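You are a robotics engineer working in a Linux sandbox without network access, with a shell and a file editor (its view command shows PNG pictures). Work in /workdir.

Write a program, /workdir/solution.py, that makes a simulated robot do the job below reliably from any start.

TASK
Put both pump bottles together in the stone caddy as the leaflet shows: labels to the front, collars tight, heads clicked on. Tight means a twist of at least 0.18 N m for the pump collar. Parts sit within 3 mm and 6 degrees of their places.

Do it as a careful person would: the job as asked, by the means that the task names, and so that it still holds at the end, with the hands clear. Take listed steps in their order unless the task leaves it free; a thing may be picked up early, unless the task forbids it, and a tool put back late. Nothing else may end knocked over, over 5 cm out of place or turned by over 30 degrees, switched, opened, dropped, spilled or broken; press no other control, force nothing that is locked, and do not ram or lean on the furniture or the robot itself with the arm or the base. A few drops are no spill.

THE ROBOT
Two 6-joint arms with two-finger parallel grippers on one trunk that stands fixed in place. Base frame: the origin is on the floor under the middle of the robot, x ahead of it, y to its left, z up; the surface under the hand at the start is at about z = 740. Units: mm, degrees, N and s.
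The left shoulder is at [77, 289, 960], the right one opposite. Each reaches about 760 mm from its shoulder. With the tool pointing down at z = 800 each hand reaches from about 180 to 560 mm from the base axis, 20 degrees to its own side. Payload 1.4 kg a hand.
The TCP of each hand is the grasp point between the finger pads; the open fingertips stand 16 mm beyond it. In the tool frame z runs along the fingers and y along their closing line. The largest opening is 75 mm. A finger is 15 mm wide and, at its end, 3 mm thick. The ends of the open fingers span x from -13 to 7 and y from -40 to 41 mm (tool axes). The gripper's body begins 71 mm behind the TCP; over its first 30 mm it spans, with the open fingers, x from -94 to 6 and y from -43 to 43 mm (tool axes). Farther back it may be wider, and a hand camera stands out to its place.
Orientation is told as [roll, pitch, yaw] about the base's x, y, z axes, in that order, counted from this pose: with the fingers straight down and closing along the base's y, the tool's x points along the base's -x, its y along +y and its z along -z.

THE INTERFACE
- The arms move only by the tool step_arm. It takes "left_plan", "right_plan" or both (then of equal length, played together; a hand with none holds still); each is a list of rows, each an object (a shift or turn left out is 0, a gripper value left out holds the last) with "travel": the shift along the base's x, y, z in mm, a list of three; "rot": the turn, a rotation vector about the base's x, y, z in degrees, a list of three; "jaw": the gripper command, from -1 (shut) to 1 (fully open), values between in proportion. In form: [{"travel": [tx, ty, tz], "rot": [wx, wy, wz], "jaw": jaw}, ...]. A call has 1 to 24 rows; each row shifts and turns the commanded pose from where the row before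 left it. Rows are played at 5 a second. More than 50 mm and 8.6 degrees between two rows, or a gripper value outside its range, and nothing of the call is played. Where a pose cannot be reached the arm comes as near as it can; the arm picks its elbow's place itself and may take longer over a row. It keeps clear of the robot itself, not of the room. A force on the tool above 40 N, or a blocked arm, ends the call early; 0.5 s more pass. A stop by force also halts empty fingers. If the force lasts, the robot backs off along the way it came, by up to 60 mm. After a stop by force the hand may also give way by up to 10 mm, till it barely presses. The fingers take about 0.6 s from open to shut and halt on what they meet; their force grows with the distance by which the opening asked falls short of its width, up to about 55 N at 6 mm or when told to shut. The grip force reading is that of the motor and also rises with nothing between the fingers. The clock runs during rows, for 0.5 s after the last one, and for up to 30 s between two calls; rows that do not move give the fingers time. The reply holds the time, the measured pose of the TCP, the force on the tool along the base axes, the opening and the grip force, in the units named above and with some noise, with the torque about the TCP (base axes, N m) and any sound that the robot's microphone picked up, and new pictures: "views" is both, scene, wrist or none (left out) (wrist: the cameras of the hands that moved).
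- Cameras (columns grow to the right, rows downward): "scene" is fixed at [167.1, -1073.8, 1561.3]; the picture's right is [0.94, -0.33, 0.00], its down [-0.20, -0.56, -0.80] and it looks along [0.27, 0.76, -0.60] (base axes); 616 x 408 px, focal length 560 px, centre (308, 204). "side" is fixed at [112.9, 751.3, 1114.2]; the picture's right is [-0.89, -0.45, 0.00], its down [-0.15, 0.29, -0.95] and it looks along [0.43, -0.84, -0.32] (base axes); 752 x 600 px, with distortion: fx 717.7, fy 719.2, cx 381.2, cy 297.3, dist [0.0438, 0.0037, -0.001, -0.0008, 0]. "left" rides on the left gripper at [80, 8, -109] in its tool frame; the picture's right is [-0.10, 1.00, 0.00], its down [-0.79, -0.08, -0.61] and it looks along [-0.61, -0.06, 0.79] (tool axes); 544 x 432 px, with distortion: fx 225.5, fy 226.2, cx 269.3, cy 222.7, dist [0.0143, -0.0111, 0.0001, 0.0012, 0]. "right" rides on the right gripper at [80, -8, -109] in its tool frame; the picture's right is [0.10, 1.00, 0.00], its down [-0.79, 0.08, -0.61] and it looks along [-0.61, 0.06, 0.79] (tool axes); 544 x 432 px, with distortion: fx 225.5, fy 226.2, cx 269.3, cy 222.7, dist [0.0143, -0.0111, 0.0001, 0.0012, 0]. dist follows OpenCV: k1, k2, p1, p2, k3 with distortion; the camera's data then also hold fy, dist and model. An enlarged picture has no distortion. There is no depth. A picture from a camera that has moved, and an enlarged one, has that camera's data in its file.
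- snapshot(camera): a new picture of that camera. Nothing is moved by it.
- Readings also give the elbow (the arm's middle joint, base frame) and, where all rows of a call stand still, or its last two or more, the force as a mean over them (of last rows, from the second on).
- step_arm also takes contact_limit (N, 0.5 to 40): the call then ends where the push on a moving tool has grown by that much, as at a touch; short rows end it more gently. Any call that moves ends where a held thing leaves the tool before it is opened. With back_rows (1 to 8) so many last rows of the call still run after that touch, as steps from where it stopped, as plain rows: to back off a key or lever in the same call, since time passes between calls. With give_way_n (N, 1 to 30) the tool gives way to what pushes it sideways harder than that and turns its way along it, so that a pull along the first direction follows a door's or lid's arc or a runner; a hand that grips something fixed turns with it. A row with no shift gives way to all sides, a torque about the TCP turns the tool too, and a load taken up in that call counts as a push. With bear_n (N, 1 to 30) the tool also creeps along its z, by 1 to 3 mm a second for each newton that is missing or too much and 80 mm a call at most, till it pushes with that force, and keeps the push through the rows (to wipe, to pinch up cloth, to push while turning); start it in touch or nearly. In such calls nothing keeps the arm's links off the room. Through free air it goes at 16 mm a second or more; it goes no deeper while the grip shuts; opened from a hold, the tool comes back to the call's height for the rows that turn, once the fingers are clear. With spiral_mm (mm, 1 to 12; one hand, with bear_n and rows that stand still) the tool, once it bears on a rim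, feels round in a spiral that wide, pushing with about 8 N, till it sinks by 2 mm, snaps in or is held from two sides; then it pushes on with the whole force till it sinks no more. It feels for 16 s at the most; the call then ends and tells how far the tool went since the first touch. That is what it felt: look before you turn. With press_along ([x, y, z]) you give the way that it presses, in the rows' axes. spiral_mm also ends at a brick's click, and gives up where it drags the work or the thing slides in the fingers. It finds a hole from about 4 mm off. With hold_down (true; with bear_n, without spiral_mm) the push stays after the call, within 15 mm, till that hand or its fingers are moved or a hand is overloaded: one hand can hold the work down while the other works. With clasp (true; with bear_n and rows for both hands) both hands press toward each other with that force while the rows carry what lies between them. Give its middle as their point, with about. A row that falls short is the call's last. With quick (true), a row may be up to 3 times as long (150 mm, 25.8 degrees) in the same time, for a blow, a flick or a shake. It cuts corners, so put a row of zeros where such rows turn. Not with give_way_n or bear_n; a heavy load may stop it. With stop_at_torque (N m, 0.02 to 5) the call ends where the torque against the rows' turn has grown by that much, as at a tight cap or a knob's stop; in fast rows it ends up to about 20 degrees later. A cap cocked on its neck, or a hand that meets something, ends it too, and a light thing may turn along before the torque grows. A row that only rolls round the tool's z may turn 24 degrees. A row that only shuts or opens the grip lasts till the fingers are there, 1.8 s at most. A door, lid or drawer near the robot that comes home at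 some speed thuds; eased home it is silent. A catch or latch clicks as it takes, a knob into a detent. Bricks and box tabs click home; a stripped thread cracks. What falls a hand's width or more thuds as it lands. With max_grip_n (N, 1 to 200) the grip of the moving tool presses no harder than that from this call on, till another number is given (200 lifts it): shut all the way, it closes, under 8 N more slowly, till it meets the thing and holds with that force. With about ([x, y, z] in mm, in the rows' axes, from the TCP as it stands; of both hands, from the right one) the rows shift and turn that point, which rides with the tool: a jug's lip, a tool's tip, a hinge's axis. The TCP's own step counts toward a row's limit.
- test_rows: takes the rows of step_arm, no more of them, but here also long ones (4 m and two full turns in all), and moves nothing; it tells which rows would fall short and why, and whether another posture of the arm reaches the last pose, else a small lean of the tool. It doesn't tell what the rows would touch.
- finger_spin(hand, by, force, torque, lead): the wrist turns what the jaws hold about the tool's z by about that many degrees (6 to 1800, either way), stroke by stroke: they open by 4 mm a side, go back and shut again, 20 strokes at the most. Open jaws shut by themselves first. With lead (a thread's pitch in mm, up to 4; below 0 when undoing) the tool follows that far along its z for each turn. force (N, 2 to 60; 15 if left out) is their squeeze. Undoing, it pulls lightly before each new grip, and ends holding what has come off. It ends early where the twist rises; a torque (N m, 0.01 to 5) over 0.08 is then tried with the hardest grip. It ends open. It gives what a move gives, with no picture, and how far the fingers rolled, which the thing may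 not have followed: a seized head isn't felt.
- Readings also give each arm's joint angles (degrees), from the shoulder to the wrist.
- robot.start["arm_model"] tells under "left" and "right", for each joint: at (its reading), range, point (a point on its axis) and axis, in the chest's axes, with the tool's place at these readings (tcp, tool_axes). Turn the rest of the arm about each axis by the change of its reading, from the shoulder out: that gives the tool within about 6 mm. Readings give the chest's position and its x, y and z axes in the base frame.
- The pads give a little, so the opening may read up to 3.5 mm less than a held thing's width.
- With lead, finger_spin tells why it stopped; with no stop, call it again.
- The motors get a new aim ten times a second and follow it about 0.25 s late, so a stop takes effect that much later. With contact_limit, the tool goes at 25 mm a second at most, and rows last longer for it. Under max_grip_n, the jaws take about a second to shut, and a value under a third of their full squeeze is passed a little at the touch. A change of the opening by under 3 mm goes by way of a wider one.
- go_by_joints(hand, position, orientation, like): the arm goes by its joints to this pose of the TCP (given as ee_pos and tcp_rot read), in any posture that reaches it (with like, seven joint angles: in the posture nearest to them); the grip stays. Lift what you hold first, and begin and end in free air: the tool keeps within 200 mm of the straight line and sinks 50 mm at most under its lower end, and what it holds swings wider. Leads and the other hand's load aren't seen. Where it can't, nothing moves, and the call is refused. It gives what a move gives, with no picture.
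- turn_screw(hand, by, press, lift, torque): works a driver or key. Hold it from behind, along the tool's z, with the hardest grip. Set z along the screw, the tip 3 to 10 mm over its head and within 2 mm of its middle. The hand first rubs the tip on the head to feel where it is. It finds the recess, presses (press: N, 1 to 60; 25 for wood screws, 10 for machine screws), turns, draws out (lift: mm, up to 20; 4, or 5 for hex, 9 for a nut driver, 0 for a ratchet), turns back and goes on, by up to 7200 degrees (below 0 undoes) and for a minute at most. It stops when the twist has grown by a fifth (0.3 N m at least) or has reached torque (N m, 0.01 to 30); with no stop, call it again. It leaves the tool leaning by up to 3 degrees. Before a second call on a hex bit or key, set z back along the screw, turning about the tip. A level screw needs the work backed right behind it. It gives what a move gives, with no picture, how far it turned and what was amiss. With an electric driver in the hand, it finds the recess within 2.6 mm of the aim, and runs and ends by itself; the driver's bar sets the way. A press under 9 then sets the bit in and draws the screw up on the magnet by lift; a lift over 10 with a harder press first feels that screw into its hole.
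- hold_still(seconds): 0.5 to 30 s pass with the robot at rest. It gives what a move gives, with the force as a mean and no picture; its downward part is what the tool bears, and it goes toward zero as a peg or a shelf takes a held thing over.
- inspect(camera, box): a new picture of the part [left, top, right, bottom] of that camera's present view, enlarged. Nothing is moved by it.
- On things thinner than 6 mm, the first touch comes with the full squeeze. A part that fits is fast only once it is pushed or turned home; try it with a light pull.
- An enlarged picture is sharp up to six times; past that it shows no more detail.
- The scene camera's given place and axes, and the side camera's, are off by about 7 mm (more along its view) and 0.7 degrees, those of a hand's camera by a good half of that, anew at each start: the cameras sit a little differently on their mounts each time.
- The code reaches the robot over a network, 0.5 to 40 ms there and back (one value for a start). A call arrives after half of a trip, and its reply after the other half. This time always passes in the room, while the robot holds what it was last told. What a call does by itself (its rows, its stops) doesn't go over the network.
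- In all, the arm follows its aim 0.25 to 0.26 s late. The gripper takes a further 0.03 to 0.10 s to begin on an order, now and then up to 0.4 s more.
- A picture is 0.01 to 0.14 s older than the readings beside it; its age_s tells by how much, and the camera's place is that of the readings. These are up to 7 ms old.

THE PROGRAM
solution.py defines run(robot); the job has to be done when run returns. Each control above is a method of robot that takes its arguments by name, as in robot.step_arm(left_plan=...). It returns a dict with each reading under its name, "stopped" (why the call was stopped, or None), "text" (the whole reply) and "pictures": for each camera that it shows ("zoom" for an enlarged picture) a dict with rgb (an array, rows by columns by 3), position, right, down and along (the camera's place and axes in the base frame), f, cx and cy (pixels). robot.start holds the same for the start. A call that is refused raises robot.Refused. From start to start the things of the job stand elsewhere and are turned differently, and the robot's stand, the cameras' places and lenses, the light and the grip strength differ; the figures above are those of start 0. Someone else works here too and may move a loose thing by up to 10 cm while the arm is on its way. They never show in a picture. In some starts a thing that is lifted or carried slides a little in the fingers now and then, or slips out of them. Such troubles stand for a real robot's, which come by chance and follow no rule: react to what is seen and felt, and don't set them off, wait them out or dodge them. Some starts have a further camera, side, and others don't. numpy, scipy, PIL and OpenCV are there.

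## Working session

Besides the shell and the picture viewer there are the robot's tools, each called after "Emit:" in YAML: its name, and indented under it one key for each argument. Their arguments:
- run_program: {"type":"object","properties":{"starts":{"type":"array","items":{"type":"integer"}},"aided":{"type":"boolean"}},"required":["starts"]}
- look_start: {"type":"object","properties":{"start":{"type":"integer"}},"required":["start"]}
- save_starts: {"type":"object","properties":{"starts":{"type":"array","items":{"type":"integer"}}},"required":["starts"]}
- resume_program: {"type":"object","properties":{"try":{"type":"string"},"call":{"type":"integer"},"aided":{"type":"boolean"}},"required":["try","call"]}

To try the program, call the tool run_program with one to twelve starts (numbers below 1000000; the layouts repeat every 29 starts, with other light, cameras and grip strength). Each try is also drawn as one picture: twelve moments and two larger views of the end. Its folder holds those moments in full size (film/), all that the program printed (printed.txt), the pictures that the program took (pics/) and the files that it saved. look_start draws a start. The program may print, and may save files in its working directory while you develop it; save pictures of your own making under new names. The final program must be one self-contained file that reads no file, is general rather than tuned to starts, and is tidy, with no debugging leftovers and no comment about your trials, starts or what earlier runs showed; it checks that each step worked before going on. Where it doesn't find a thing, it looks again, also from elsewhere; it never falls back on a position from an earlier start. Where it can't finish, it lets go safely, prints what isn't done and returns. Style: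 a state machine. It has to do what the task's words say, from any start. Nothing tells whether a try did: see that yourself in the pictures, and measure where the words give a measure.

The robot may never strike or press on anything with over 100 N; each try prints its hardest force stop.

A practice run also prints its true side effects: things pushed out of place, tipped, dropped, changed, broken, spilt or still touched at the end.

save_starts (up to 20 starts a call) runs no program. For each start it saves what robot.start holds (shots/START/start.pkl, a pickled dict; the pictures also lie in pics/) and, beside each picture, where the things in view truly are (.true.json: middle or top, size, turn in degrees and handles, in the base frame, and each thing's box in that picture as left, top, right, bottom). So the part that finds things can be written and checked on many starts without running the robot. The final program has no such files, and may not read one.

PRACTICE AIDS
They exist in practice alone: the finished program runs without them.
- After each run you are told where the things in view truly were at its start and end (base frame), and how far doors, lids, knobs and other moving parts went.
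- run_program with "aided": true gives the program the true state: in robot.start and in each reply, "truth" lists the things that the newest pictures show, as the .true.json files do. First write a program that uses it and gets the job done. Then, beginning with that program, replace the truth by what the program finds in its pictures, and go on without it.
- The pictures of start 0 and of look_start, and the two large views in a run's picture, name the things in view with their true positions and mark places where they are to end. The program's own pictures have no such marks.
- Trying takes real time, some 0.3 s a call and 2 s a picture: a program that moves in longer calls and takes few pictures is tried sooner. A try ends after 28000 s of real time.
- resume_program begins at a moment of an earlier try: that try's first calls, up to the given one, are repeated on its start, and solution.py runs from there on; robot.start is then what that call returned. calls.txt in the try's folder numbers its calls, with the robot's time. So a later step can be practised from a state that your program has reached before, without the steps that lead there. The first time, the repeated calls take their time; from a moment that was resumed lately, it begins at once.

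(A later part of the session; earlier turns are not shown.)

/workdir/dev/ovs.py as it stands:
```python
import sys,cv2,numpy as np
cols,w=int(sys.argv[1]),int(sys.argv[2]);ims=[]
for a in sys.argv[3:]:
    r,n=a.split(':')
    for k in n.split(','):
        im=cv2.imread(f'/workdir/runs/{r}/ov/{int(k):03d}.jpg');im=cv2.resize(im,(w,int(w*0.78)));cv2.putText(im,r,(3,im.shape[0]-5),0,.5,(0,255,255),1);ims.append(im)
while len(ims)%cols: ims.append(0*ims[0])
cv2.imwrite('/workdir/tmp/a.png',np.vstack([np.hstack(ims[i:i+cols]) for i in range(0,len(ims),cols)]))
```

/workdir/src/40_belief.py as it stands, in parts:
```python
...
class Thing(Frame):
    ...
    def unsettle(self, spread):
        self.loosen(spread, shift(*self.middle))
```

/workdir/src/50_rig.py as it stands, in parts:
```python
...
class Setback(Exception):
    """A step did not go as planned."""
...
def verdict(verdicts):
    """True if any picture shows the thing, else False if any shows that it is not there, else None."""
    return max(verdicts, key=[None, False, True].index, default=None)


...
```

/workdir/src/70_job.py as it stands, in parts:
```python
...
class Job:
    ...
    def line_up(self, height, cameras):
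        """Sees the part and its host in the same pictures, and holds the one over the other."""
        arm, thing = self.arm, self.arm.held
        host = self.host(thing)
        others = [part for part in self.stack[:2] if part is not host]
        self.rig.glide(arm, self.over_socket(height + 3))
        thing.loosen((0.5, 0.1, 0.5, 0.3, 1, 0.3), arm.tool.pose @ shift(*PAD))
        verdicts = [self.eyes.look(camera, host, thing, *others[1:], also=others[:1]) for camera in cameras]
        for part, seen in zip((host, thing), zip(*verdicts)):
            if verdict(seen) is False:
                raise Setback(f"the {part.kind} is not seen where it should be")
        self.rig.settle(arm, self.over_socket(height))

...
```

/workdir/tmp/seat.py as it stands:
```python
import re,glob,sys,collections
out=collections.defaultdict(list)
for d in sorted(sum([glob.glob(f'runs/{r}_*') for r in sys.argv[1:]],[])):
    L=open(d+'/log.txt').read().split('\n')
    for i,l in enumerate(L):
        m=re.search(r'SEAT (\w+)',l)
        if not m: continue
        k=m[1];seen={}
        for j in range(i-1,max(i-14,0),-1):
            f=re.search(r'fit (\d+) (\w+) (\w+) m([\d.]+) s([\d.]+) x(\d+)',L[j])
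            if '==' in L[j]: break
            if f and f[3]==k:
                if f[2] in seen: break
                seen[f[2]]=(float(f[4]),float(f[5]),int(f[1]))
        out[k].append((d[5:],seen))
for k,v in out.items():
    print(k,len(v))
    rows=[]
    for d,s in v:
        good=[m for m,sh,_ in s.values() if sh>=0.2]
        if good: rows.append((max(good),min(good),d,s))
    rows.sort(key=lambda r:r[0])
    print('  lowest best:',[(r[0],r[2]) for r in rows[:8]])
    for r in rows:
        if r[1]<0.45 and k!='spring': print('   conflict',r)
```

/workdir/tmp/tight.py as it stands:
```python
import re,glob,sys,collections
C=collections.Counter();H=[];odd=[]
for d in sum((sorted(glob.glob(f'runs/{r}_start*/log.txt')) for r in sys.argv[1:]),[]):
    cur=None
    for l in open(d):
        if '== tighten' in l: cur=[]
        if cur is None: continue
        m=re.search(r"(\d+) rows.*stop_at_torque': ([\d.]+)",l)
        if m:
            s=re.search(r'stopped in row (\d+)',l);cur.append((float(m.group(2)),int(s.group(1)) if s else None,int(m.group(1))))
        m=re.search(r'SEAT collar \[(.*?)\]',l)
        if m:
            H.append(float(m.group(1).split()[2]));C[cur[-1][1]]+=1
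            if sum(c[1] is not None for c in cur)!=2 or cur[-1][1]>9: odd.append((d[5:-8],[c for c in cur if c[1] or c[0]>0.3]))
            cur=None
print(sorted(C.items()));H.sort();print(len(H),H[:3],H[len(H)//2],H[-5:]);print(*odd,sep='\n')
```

View /workdir/runs/040_start207/film.png

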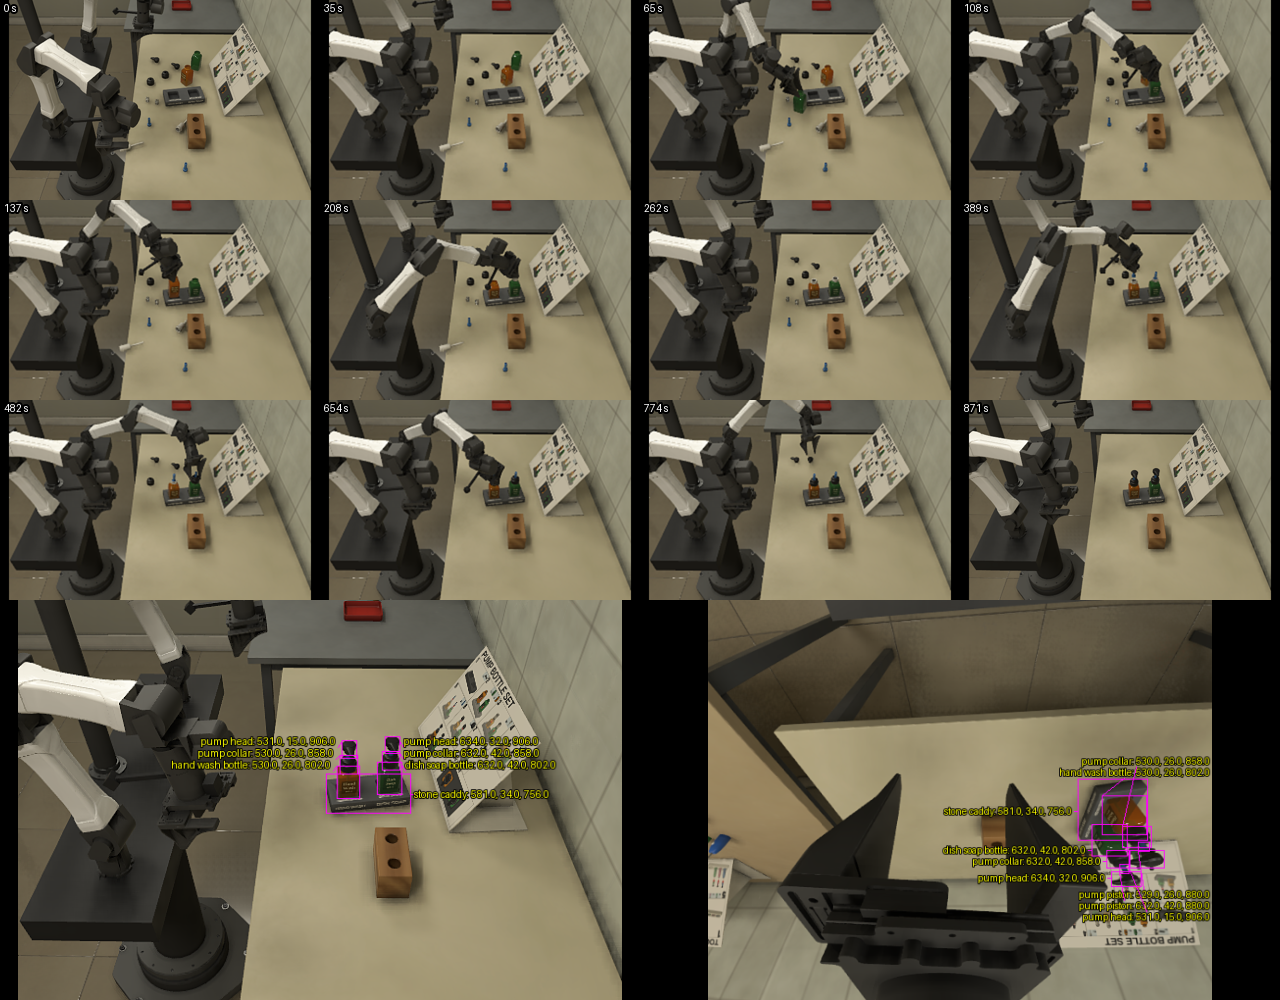

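```bash
cd /workdir; W=170 dev/R 040_start164 285 345 "MOVE|SEAT|SETBACK|fit|STATE" | cut -c1-170 | head -90
```

```text
[285 t326 c91] fit 272 scene amber m0.88 s0.42 x0 step [ 1.3 -0.2 -1.4 0. -0. -0.1] scale 2.5
[285 t326 c91] fit 273 scene barrel m0.85 s0.37 x1 step [ 3.1 2.1 4.7 0.1 -0.1 0. ] scale 2.5
[285 t326 c91] fit 274 scene piston m0.92 s0.46 x12 step [-4.6 -0.1 -0.4 -0.6 -0. -0.2] scale 2.6
[286 t326 c91] fit 275 side amber m0.72 s0.19 x0 step [-1.1 0.4 -0.3 -0. -0. 0. ] scale 4.8
[286 t326 c91] fit 276 side barrel m0.82 s0.34 x0 step [ 1.4 0.6 -0.6 0.1 0.1 0. ] scale 4.9
[286 t326 c91] fit 277 side piston m0.91 s0.50 x0 step [ 1. 0.6 -0.3 -0.1 -0.1 -0.5] scale 5.0
[295 t337 c91] fit 278 right amber m0.97 s0.32 x2 step [ 0.8 0.3 0.2 -0. -0. -0. ] scale 4.2
[295 t337 c91] fit 279 scene amber m0.90 s0.42 x0 step [ 1.8 -0.1 -2.1 -0. -0. -0.1] scale 2.5
[295 t337 c92] fit 280 side amber m0.86 s0.21 x0 step [ 0.2 -0.2 0.2 -0. -0. 0.1] scale 4.8
[295 t337 c92] fit 281 right piston m1.00 s0.49 x1 step [ 0.5 -0.1 -0.6 0.3 -0. 0.1] scale 5.4
[295 t337 c92] fit 282 scene piston m0.92 s0.39 x0 step [ 0.1 0.6 0.1 -0.1 -0. -0.1] scale 2.6
[295 t337 c92] fit 283 side piston m1.00 s0.60 x1 step [ 2. 1. -0.2 -0.4 0.1 -0.6] scale 4.9
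[295 t337 c92] fit 284 right piston m1.00 s0.49 x1 step [ 0.5 -0.1 -0.6 0.3 -0. 0.1] scale 5.4
[295 t337 c92] fit 285 scene piston m0.93 s0.39 x1 step [ 0.1 0.8 0.7 -0.2 -0.1 -0.1] scale 2.6
[295 t337 c92] fit 286 side piston m0.99 s0.59 x1 step [ 2.2 0.7 -0.4 -0.4 -0. -0.6] scale 4.9
[295 t337 c92] SEAT piston [ -0.4 -0.1 108.2 0.2 -0.2 139.4] tilt 0.22 False
[295 t337 c93] MOVE piston green right hold 0 cost 0.64 final True lean 30.0 from [ 555. -587. 764.] to [ 418. -272.] pick [-30. 62. 59. 31. -4. -3.]
[297 t342 c93] fit 287 right piston m0.99 s1.00 x1 step [ 1.5 -0.3 -0.7 -0.2 0. -0.1] scale 6.2
[300 t344 c93] fit 288 right piston m0.97 s1.00 x1 step [-0. 0. -0.4 -0. 0.1 -0.1] scale 6.8
[304 t348 c94] fit 289 right piston m0.94 s0.62 x1 step [0.6 0.3 0.9 0.1 1.1 0.2] scale 6.2
[306 t354 c94] fit 290 right piston m0.88 s0.63 x0 step [ 0.2 -0.1 -0.2 0. 0.2 0.1] scale 6.3
[308 t354 c94] fit 291 right green m0.96 s0.14 x0 step [-0.2 0.8 0.4 -0. -0.1 0.1] scale 3.9
[308 t354 c94] fit 292 right barrel m0.29 s0.32 x1 step [ 0. -0.2 -0.5 -0.3 0.1 0. ] scale 4.0
[308 t354 c94] fit 293 right piston m0.87 s0.62 x0 step [ 0.1 -0. -0.1 0. 0.2 -0.1] scale 5.0
[308 t354 c94] SETBACK insert the barrel is not seen where it should be
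[312 t358 c95] fit 294 right caddy m0.99 s0.25 x0 step [-0.5 -1. -0.5 0. 0.1 -0.1] scale 3.9
[313 t358 c95] fit 295 scene caddy m0.99 s0.79 x0 step [ 1.3 0.2 -0.6 0.1 -0. 0.1] scale 2.3
[314 t358 c95] fit 296 side caddy m0.98 s0.48 x1 step [ 0.9 0. 0.3 -0.1 0. 0.1] scale 4.3
[320 t358 c97] fit 297 right piston m0.88 s0.62 x0 step [ 0. -0. -0. 0. 0.2 -0. ] scale 6.3
[320 t358 c97] MOVE piston green right hold 0 cost 0.05 final True lean 31.49 from [ 419. -271. 926.] to [ 418. -272.] pick [12. 20. 91. 70. 28. 88.]
[322 t361 c97] fit 298 right piston m0.89 s0.62 x0 step [ 0. -0. -0. -0. 0. 0.] scale 6.3
[324 t362 c97] fit 299 right green m0.99 s0.11 x1 step [-0. 0.4 0.6 -0.1 -0.1 0.1] scale 4.1
[324 t362 c97] fit 300 right barrel m0.39 s0.32 x2 step [ 0. -0.3 -0.8 -0.4 0.1 -0.1] scale 4.2
[324 t362 c97] fit 301 right piston m0.88 s0.62 x0 step [ 0.1 -0. -0.1 0. 0.1 0.1] scale 5.1
[324 t362 c97] SETBACK insert the barrel is not seen where it should be
[328 t365 c97] fit 302 right caddy m0.99 s0.25 x0 step [-0.8 -0.9 -0.5 0. 0.1 -0.1] scale 3.9
[329 t365 c97] fit 303 scene caddy m0.99 s0.79 x1 step [ 1.2 0.3 -0.5 0.1 -0. 0. ] scale 2.3
[330 t365 c97] fit 304 side caddy m0.98 s0.48 x1 step [ 1.1 -0. 0.4 -0.1 0. 0.1] scale 4.3
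[336 t365 c99] fit 305 right piston m0.89 s0.63 x0 step [-0.1 0. 0. -0. 0.1 0.1] scale 6.2
[336 t365 c99] MOVE piston green right hold 0 cost 0.05 final True lean 31.62 from [ 419. -271. 925.] to [ 418. -272.] pick [12. 20. 91. 69. 28. 88.]
[338 t368 c99] fit 306 right piston m0.88 s0.61 x0 step [-0. 0. 0. -0. -0. 0.1] scale 6.2
[340 t369 c99] fit 307 right green m0.98 s0.11 x1 step [ 0.2 0.5 0.7 -0.1 -0. 0.1] scale 4.1
[340 t369 c99] fit 308 right barrel m0.97 s0.35 x11 step [ 0. -0.1 -1.2 -1. 0.1 -0.2] scale 4.2
[340 t369 c100] fit 309 right piston m0.87 s0.61 x0 step [ 0.2 -0.1 -0.1 0. 0. 0.1] scale 5.1
[345 t373 c100] fit 310 right green m0.97 s0.06 x0 step [-0.2 -0. 0.3 -0.1 -0.1 -0.1] scale 4.8
[345 t373 c100] fit 311 right barrel m0.82 s0.28 x2 step [-0. -0.5 -0.9 -0.3 0.2 -0.1] scale 4.9
[345 t373 c100] fit 312 right piston m0.86 s0.62 x0 step [-0.2 0.1 0.1 -0. -0. 0. ] scale 5.9
```

```bash
cd /workdir && python dev/ovs.py 2 620 040_start164:292,300,308,311
```

```text
(no output)
```

View /workdir/tmp/a.png

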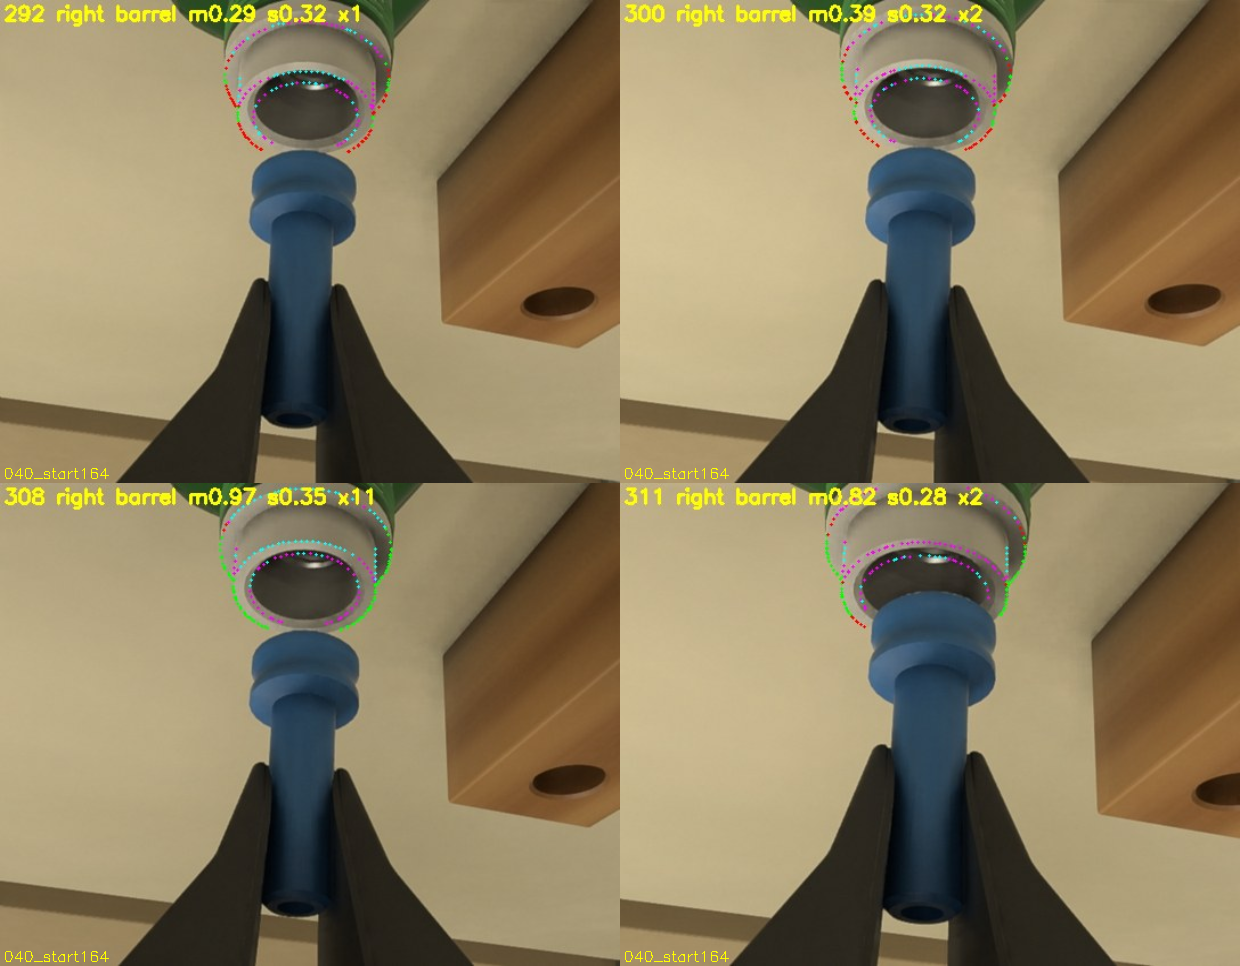

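```bash
cd /workdir && grep -h "SETBACK" runs/03[47-9]*/log.txt runs/040*/log.txt | sed 's/.*SETBACK//' | sort | uniq -c | sort -rn; W=170 dev/R 040_start164 150 290 "SEAT (barrel|spring|green)|MOVE" | cut -c1-170; python tmp/seat.py 040 | tail -30; python tmp/tight.py 040 | tail -30
```

```text
      5  approach the spring is not where it was
      4  approach the collar is not where it was
      2  insert the barrel is not seen where it should be
      2  grasp the fingers did not close on the head
      1  tighten the right hand was held back
      1  set_down the stand did not stay where it was put
      1  insert the spring does not go in
      1  insert the caddy is not seen where it should be
      1  carry the right arm was stopped: stopped in row 9 (right hand): the held thing left the tool; the commanded pose is now the measured one
      1  carry the right arm was stopped: stopped in row 24 (right hand): the held thing left the tool; the commanded pose is now the measured one
      1  carry the right arm was stopped: stopped in row 11 (right hand): the held thing left the tool; the commanded pose is now the measured one
      1  carry the right arm was stopped: stopped in row 10 (right hand): the held thing left the tool; the commanded pose is now the measured one
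      1  carry the right arm was stopped: stopped in row 1 (right hand): the held thing left the tool; the commanded pose is now the measured one
      1  carry the left hand was held back
      1  approach the spring is not between the fingers
      1  approach the left hand was held back
      1  approach the head is not where it was
[159 t153 c44] SEAT barrel [ 0.5 0.8 13.9 -0.2 -0.6 140. ] tilt 0.47 False
[159 t153 c48] MOVE barrel green right hold 0 cost 2.36 final False lean 120.0 from [ 601. -223. 752.] to [365. 12.] pick [ 7. 63. 64. 20. -10. -11.]
[177 t177 c51] MOVE barrel green left hold 0 cost 0.87 final True lean 66.0 from [399. 54. 752.] to [ 418. -273.] pick [-18. 56. 78. 53. 16. -72.]
[209 t217 c54] SEAT barrel [ 0.5 0.1 14.4 -0.1 -0.2 120.3] tilt 0.2 False
[209 t217 c55] MOVE spring amber right hold 0 cost 0.07 final True lean 24.0 from [ 542. -513. 753.] to [ 438. -170.] pick [-26. 61. 62. 41. -19. -43.]
[240 t256 c70] SEAT spring [ 0. 0. 82. 0. 0. 139.9] tilt 0.0 False
[240 t256 c72] MOVE spring green right hold 0 cost 0.21 final True lean 30.0 from [ 509. -440. 753.] to [ 418. -272.] pick [-21. 44. 96. 17. -21. -36.]
[268 t296 c88] SEAT spring [ 0. 0. 82. -0. -0. -180.] tilt 0.0 False
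[268 t296 c90] MOVE piston amber right hold 0 cost 0.4 final True lean 12.0 from [ 321. -437. 764.] to [ 438. -169.] pick [-28. 22. 128. 20. -0. 9.]
amber 12
  lowest best: [(0.85, '040_start154'), (0.87, '040_start164'), (0.9, '040_start156'), (0.9, '040_start157'), (0.9, '040_start178'), (0.93, '040_start155'), (0.93, '040_start159'), (0.94, '040_start152')]
green 12
  lowest best: [(0.85, '040_start178'), (0.88, '040_start152'), (0.88, '040_start158'), (0.9, '040_start157'), (0.91, '040_start155'), (0.91, '040_start159'), (0.92, '040_start154'), (0.93, '040_start164')]
barrel 24
  lowest best: [(0.82, '040_start164'), (0.83, '040_start207'), (0.92, '040_start164'), (0.93, '040_start151'), (0.94, '040_start154'), (0.94, '040_start155'), (0.94, '040_start207'), (0.95, '040_start151')]
spring 24
  lowest best: []
piston 24
  lowest best: [(0.99, '040_start151'), (0.99, '040_start153'), (0.99, '040_start154'), (0.99, '040_start154'), (0.99, '040_start156'), (0.99, '040_start158'), (1.0, '040_start151'), (1.0, '040_start152')]
collar 48
  lowest best: [(0.93, '040_start154'), (0.94, '040_start159'), (0.94, '040_start178'), (0.95, '040_start153'), (0.95, '040_start155'), (0.95, '040_start155'), (0.95, '040_start158'), (0.95, '040_start164')]
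head 24
  lowest best: [(0.96, '040_start155'), (0.96, '040_start178'), (0.97, '040_start151'), (0.97, '040_start152'), (0.98, '040_start154'), (0.98, '040_start164'), (0.99, '040_start151'), (0.99, '040_start153')]
[(4, 1), (5, 10), (6, 5), (7, 1), (8, 1), (9, 1), (10, 3), (11, 2)]
24 [95.2, 95.2, 95.3] 95.7 [95.8, 96.0, 96.1, 96.1, 97.0]
('040_start152', [(0.3, 3, 24), (0.35, 11, 20)])
('040_start152', [(0.3, 18, 24), (0.35, 10, 20)])
('040_start153', [(0.3, 14, 24), (0.35, 10, 20)])
('040_start156', [(0.3, 14, 24), (0.35, 10, 16)])
('040_start157', [(0.3, 9, 24), (0.35, 11, 16)])
```

```bash
cd /workdir && export OMP_NUM_THREADS=1 OPENBLAS_NUM_THREADS=1 && cat > tmp/e.py <<'E'
from dev.sub import *
sub('src/70_job.py','''            if verdict(seen) is False:
                raise Setback(f"the {part.kind} is not seen''','''            if verdict(seen) is False:
                part.unsettle((0.8, 0.8, 0.6, 0.3, 0.3, 0.3))
                raise Setback(f"the {part.kind} is not seen''')
E
python -m tmp.e; cat src/00_head.py src/10_shapes.py; ls runs/001_start0/pics runs/003_start0/pics | head -60
```

```text
"""Assembles the two pump bottles in the stone caddy, step by step as the leaflet shows.

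The outlines of the things are fitted to enlarged pictures. A Kalman filter gathers these fits
into one belief about the things, the cameras and the errors of both arms; all moves are planned
in that belief. The job itself is the state machine at the end of the file.

Units are mm, degrees, N and s. A pose is a 4x4 matrix in the robot's base frame.
"""
import contextlib
import copy
import functools
import itertools
import math
from collections import Counter, namedtuple

import cv2
import numpy as np
from scipy.sparse.csgraph import dijkstra
from scipy.spatial import ConvexHull
from scipy.spatial.transform import Rotation

cv2.setNumThreads(1)

# ---------------------------------------------------------------------------- geometry

X, Y, Z = range(3)
UP = np.array([0.0, 0.0, 1.0])
DEG = math.pi / 180
TABLE = 740.0
norm = np.linalg.norm


def unit(v):
    v = np.asarray(v, float)
    return v / np.maximum(norm(v, axis=-1, keepdims=True), 1e-12)


def pose(turn=np.eye(3), place=(0, 0, 0)):
    matrix = np.eye(4)
    matrix[:3, :3] = turn[:3, :3]
    matrix[:3, 3] = place
    return matrix


def shift(x=0.0, y=0.0, z=0.0):
    return pose(place=(x, y, z))


def spin(axis, degrees):
    """The turn about a coordinate axis, for one angle or an array of them."""
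    a, b = (axis + 1) % 3, (axis + 2) % 3
    matrix = np.zeros(np.shape(degrees) + (4, 4)) + np.eye(4)
    matrix[..., a, a] = matrix[..., b, b] = np.cos(np.radians(degrees))
    matrix[..., b, a] = np.sin(np.radians(degrees))
    matrix[..., a, b] = -matrix[..., b, a]
    return matrix


def rot(vector):
    return cv2.Rodrigues(np.asarray(vector, float) * DEG)[0]


def rotvec(matrix):
    return Rotation.from_matrix(matrix[..., :3, :3]).as_rotvec(degrees=True)


def inv(matrix):
    return np.linalg.inv(matrix)


def apply(matrix, points):
    """Points moved by one pose, or by each of an array of poses."""
    place = matrix[:3, 3] if matrix.ndim == 2 else matrix[..., None, :3, 3]
    return np.asarray(points, float) @ matrix[..., :3, :3].swapaxes(-1, -2) + place


def screw(step):
    """The pose of a six-vector of shift and rotation vector."""
    return pose(rot(step[3:]), step[:3])


def unscrew(matrix):
    return np.r_[matrix[:3, 3], rotvec(matrix)]


def carried(local):
    """Takes a small step of a frame to the step of a frame that rides on it at the given pose."""
    back = local[:3, :3].T
    x, y, z = local[:3, 3] * DEG
    matrix = np.zeros((6, 6))
    matrix[:3, :3] = matrix[3:, 3:] = back
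    matrix[:3, 3:] = back @ [[0, z, -y], [-z, 0, x], [y, -x, 0]]
    return matrix


def angle(a, b):
    return np.degrees(np.arccos(np.clip((unit(a) * unit(b)).sum(-1), -1, 1)))


def swing(a, b):
    """The shortest rotation that takes direction a to direction b."""
    return rot(unit(np.cross(a, b)) * angle(a, b))


def wrap(degrees):
    return (degrees + 180) % 360 - 180


def heading(vector):
    return math.degrees(math.atan2(vector[1], vector[0]))


# ---------------------------------------------------------------------------- shapes


class Solid:
    """A convex piece of a thing."""

    def __init__(self, points):
        self.points = np.asarray(points, float)
        hull = ConvexHull(self.points)
        self.planes = hull.equations[np.unique(hull.equations.round(4), axis=0, return_index=True)[1]]
        self.middle = self.points.mean(0)
        self.radius = norm(self.points - self.middle, axis=1).max()
        face, corner = np.nonzero(hull.neighbors > np.arange(hull.nsimplex)[:, None])
        sides = hull.equations[np.c_[face, hull.neighbors[face, corner]]]
        ends = np.c_[hull.simplices[face, (corner + 1) % 3], hull.simplices[face, (corner + 2) % 3]]
        bent = (sides[:, 0, :3] * sides[:, 1, :3]).sum(1) < 0.99999
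        self.edges, self.sides = self.points[ends[bent]], sides[bent]

    def hides(self, eye, points, grow):
        """Which points lie in or behind this piece, seen from the eye."""
        rays = points - eye
        result = np.zeros(len(points), bool)
        reach = np.clip(rays @ (self.middle - eye) / (rays * rays).sum(1), 0, 1)
        near = norm(eye + reach[:, None] * rays - self.middle, axis=1) < self.radius + abs(grow)
        if near.any():
            height = self.planes[:, :3] @ eye + self.planes[:, 3] - grow
            slope = rays[near] @ self.planes[:, :3].T + 1e-12
            crossing = -height / slope
            enter = np.where(slope < 0, crossing, 0).max(1)
            leave = np.where(slope > 0, crossing, 1).min(1)
            result[near] = np.maximum(enter, 0) < np.minimum(leave, 1)
        return result

    def outline(self, eye):
        """The edges of the silhouette, each running so that edge x ray points outwards."""
        edges = self.edges[(self.sides @ np.r_[eye, 1] > 0).sum(1) == 1]
        a, b = edges[:, 0], edges[:, 1]
        inward = (np.cross(b - a, a - eye) * (a - self.middle)).sum(1) < 0
        edges[inward] = edges[inward, ::-1]
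        return edges


class Shape:
    """Convex pieces, lines on their faces, and the change of colour that sets the whole off.

    rough is how far the true outline may stray from this one, either how much an edge counts whose
    colours change the other way, and shade the height up to which the outline is lost in its shadow.
    """

    detail = 2.5  # the longest step by which it may be sought
    tries = 3  # from how many starts it is fitted
    worth = 30  # the number of independent points on its contour
    sure = 0.6  # the part of its outline that has to be found where it is expected
    clear = 0.8  # the same, where its place is in doubt
    phases = (0.0,)

    def __init__(self, pieces, tint, marks=(), rough=0.15, either=0.2, shade=-1.0):
        self.solids = [Solid(piece) for piece in pieces]
        self.tint, self.rough, self.either, self.shade = np.array(tint, np.float32), rough, either, shade
        self.marks = [np.stack([loop, np.roll(loop, 1, 0)], 1) for loop in marks]
        self.points = np.vstack(pieces)
        self.middle = (self.points.min(0) + self.points.max(0)) / 2
        self.radius = norm(self.points - self.middle, axis=1).max()

    def hides(self, eye, points, grow=-0.05):
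        return np.any([solid.hides(eye, points, grow) for solid in self.solids], axis=0)

    def contour(self, eye, count):
        """Points spread evenly over the edges that the eye sees, their tangents, and which are outermost."""
        edges = np.vstack([solid.outline(eye) for solid in self.solids] + self.marks)
        a, b = edges[:, 0], edges[:, 1]
        length = norm(unit(a - eye) - unit(b - eye), axis=1) + 1e-12
        at = (np.arange(count) + 0.5) / count * length.sum()
        edge = np.searchsorted(length.cumsum(), at)
        points = b[edge] + (a - b)[edge] * ((length.cumsum()[edge] - at) / length[edge])[:, None]
        tangents = unit(b - a)[edge]
        beyond = points + 0.8 * unit(np.cross(tangents, points - eye))
        outer = ~self.hides(eye, eye + 3 * (beyond - eye))
        seen = ~self.hides(eye, points) & (outer | bool(self.marks)) & (points[:, 2] > self.shade)
        return points[seen], tangents[seen], outer[seen]


class Coil(Shape):
    """The spring. Its contour is both edges of its wire, which may begin at any phase around the axis."""

    detail, tries, worth, sure, clear, phases = 0.55, 16, 100, 0.74, 0.74, np.arange(0, 360, 45.0)
    RADIUS, WIRE, TURNS, LENGTH = 7.6, 0.75, 6, 26.0

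    def __init__(self):
        super().__init__([lathe((8.3, 0), (8.3, self.LENGTH))], (0, 0, 0), rough=0.1, either=1.0)

    def contour(self, eye, count):
        turns = np.linspace(-1, self.TURNS + 1, count)
        wire = np.c_[self.RADIUS * np.cos(2 * math.pi * turns), self.RADIUS * np.sin(2 * math.pi * turns),
                     np.interp(turns, (0, self.TURNS), (self.WIRE, self.LENGTH - self.WIRE))]
        tangents = unit(np.gradient(wire, axis=0)) * (-1) ** np.arange(count)[:, None]
        points = wire + self.WIRE * unit(np.cross(tangents, wire - eye))
        along = unit(points - eye) @ (wire - eye).T
        crossed = ((wire - eye) ** 2).sum(1) - along ** 2 < self.WIRE ** 2
        seen = ~(crossed & (abs(turns[:, None] - turns) > 0.1)).any(1)
        return points[seen], tangents[seen], seen[seen]


class Head(Shape):
    """The pump head. Seen at a grazing angle its glossy top mirrors the room, and has no outline to go by."""

    def __init__(self):
        tip = (-38, 4.8, 3.25, 18.2)
        super().__init__([lathe((10.6, 0), (11.05, 0.6), (11.45, 9.4)),
                          lathe((13.6, 8.5), (15.9, 10.6), (17, 12.84), (17, 21.5), (14.04, 25)),
                          spout((-12, 10.6, 4.8, 18.6), (-27.8, 7.8, 3.2, 20), tip)],
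                         DARK, [ring(14.04, 25), spout(tip)], rough=0.25)

    def contour(self, eye, count):
        points, tangents, outer = super().contour(eye, count)
        near_rim = (points[:, :2] @ eye[:2] > 0) & (norm(points[:, :2], axis=1) < 15)
        plain = ~outer | near_rim | (unit(np.cross(tangents, points - eye))[:, 2] < 0.95)
        return points[plain], tangents[plain], outer[plain]


def ring(radius, z, count=40):
    turn = np.arange(count) * 2 * math.pi / count
    return np.c_[radius * np.cos(turn), radius * np.sin(turn), np.full(count, float(z))]


def lathe(*profile):
    return np.vstack([ring(radius, z) for radius, z in profile])


def oblong(half_x, half_y, corner, z, x=0.0, y=0.0):
    """A level rectangle with rounded corners."""
    points = []
    for quarter, (sx, sy) in enumerate(((1, 1), (-1, 1), (-1, -1), (1, -1))):
        for turn in np.radians([0, 45, 90]) + quarter * math.pi / 2:
            points.append([x + sx * (half_x - corner) + corner * math.cos(turn),
                           y + sy * (half_y - corner) + corner * math.sin(turn), z])
    return np.array(points)


def box(xs, ys, zs):
    return np.array(list(itertools.product(xs, ys, zs)), float)


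def spout(*sections):
    """Upright sections (y, half width, half height, middle height) along the y axis."""
    return np.vstack([oblong(wide, high, 0.55 * high, y, y=z)[:, [0, 2, 1]] for y, wide, high, z in sections])


def bottle_shape(tint):
    body = np.vstack([oblong(25, 25, 6.8, 0), oblong(25, 25, 6.8, 81), ring(16.6, 94.7)])
    return Shape([body, lathe((16.6, 93.7), (17, 99.3), (16.55, 108))], tint, [ring(13.6, 108)], rough=0.25, either=0.5)


def finger_pieces(side, gap):
    """One finger as its own hand's camera sees it, in the tool frame."""
    sections = [box(xs, side * (gap / 2 + np.array(ys)), [z]) for z, xs, ys in (
        (16, (-5, 4), (0, 2.2)), (14, (-7.5, 6), (0, 2.7)), (-11.9, (-31, 6), (0.8, 7)), (-53, (-68, 6), (3, 23.7)))]
    return [np.vstack(sections[:3]), np.vstack(sections[2:])]


DARK = (-0.45, -0.45, -0.1)
POCKET_X = {"amber": -52.0, "green": 52.0}
FINGER_SHAPES = {side: Shape(finger_pieces(side, 0), DARK) for side in (-1, 1)}
GRIPPER_SHAPE = Shape([box((-94, 6), (-60, 60), (-92, -53)), box((-74, -14), (-30, 30), (-190, -90))], DARK)
CAMERA_SHAPE = Shape([box((62, 112), (-32, 32), (-145, -92)), box((-14, 70), (-14, 14), (-134, -106))], DARK)
SHAPES = {
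    "leaflet": Shape([box((-210, 210), (-1, 1), (0, 307)), apply(spin(X, 30), box((-210, 210), (0, 193), (0, 3)))],
                     (0.4, 0.4, 0.4), rough=2.0),
    "caddy": Shape([np.vstack([oblong(100 - bevel, 47.9 - bevel, 2.5, z) for bevel, z in ((0, 0), (0, 30), (1, 31))])],
                   DARK, [oblong(99.5, 47.4, 2.5, 30.6)] + [oblong(28.3, 28.3, 6, 31, x) for x in POCKET_X.values()],
                   rough=0.3, shade=5),
    "stand": Shape([box((-70, 70), (-35, 35), (0, 76))], (0.6, -0.4, -0.8),
                   [ring(13.8, 76) + [x, 0, 0] for x in (-35, 35)], rough=0.5),
    "amber": bottle_shape((0.6, -0.4, -0.6)),
    "green": bottle_shape((-1, 1.2, -0.6)),
    "barrel": Shape([lathe((2.05, 0), (2.85, 0.8), (2.85, 57)), lathe((3.8, 56.2), (13.05, 64.1), (13.05, 95)),
                     lathe((16.2, 94), (16.2, 97)), lathe((13.2, 96), (13.2, 106))], (-1.2, -1.2, 2.8),
                    [ring(10.2, 106), ring(13.2, 106), ring(16.2, 94), ring(16.2, 97)], either=0.8),
    "spring": Coil(),
    "piston": Shape([lathe((9.67, 0), (9.67, 2.2)), lathe((8.8, 1), (8.8, 9)),
                     lathe((8.8, 7), (9.65, 8.5), (9.65, 9.5)), lathe((5.6, 8.5), (5.6, 47), (4.7, 48))],
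                    (-0.7, 0, 0.7), [ring(3, 48)]),
    "collar": Shape([lathe((20.5, 0), (20.7, 18.3), (17.45, 21.5)), lathe((17.07, 20.5), (17.07, 27.2), (14.84, 29.3))],
                    DARK, [ring(6.1, 29.3)], rough=0.2),
    "head": Head(),
}

# The ways in which a thing can rest, as the direction in it that then points down. It is laid out in the first.
UPRIGHT, UPSIDE_DOWN, ON_SIDE = (0, 0, -1), (0, 1e-6, 1), (1, 0, 0)
RESTS = {
    "caddy": [UPRIGHT],
    "stand": [UPRIGHT],
    "amber": [UPRIGHT, ON_SIDE],
    "green": [UPRIGHT, ON_SIDE],
    "barrel": [(0, -0.995, -0.105), UPSIDE_DOWN],
    "spring": [UPRIGHT, ON_SIDE],
    "piston": [UPRIGHT, (0.994, 0, 0.107)],
    "collar": [UPRIGHT, ON_SIDE, (0.926, 0, 0.377), UPSIDE_DOWN],
    "head": [UPRIGHT, (0, -0.477, -0.878), (0.833, -0.338, -0.438), (-0.833, -0.338, -0.438),
             (0.945, -0.326, 0), (-0.945, -0.326, 0), UPSIDE_DOWN],
}
ROLL_STEPS = {"amber": 90, "green": 90, "head": 360}


def resting(kind, attitude, place, level=TABLE):
    """The pose of a thing that rests in this attitude, with its middle over the place."""
    shape, attitude = SHAPES[kind], pose(attitude)
    lowest = apply(attitude, shape.points)[:, 2].min()
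    return shift(*(place[:2] - apply(attitude, shape.middle)[:2]), level - lowest) @ attitude


# For keeping clear, a thing is a few blocks with rounded corners along its own z axis.
Block = namedtuple("Block", "half_x half_y corner foot top y", defaults=[0.0])


def post(radius, foot, top):
    return Block(radius, radius, radius, foot, top)


def block_distance(points, block):
    dx = abs(points[..., 0]) - block.half_x + block.corner
    dy = abs(points[..., 1] - block.y) - block.half_y + block.corner
    flat = np.hypot(np.maximum(dx, 0), np.maximum(dy, 0)) + np.minimum(np.maximum(dx, dy), 0) - block.corner
    high = abs(points[..., 2] - (block.foot + block.top) / 2) - (block.top - block.foot) / 2
    return np.hypot(np.maximum(flat, 0), np.maximum(high, 0)) + np.minimum(np.maximum(flat, high), 0)


BOTTLE_BLOCKS = [Block(25, 25, 7, 0, 88), post(17, 88, 108)]
BLOCKS = {
    "leaflet": [Block(214, 4, 0, 0, 310)],
    "caddy": [Block(100, 48, 2, 0, 31)],
    "stand": [Block(70, 17.5, 0, 0, 76, y) for y in (-17.5, 17.5)],
    "amber": BOTTLE_BLOCKS,
    "green": BOTTLE_BLOCKS,
    "barrel": [post(3, 0, 60), post(16.2, 94, 97), post(13.2, 60, 106)],
    "spring": [post(8.4, 0, 26)],
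    "piston": [post(9.7, 0, 10), post(5.6, 10, 48)],
    "collar": [post(20.7, 0, 29.3)],
    "head": [post(17, 0, 25), Block(8, 13, 4, 14, 24, -25)],
}


runs/001_start0/pics:
000_left.json
000_left.png
000_right.json
000_right.png
000_scene.json
000_scene.png
000_side.json
000_side.png
001_zoom.json
001_zoom.png
002_zoom.json
002_zoom.png
003_zoom.json
003_zoom.png
004_zoom.json
004_zoom.png
005_zoom.json
005_zoom.png
006_zoom.json
006_zoom.png
007_zoom.json
007_zoom.png
008_zoom.json
008_zoom.png
009_zoom.json
009_zoom.png
010_zoom.json
010_zoom.png
011_zoom.json
011_zoom.png
012_zoom.json
012_zoom.png
013_zoom.json
013_zoom.png
014_zoom.json
014_zoom.png
015_zoom.json
015_zoom.png
016_zoom.json
016_zoom.png
017_zoom.json
017_zoom.png

runs/003_start0/pics:
000_left.json
000_left.png
000_right.json
000_right.png
000_scene.json
000_scene.png
000_side.json
000_side.png
001_right.json
001_right.png
046_zoom.json
046_zoom.png
047_right.json
047_right.png
049_right.json
```

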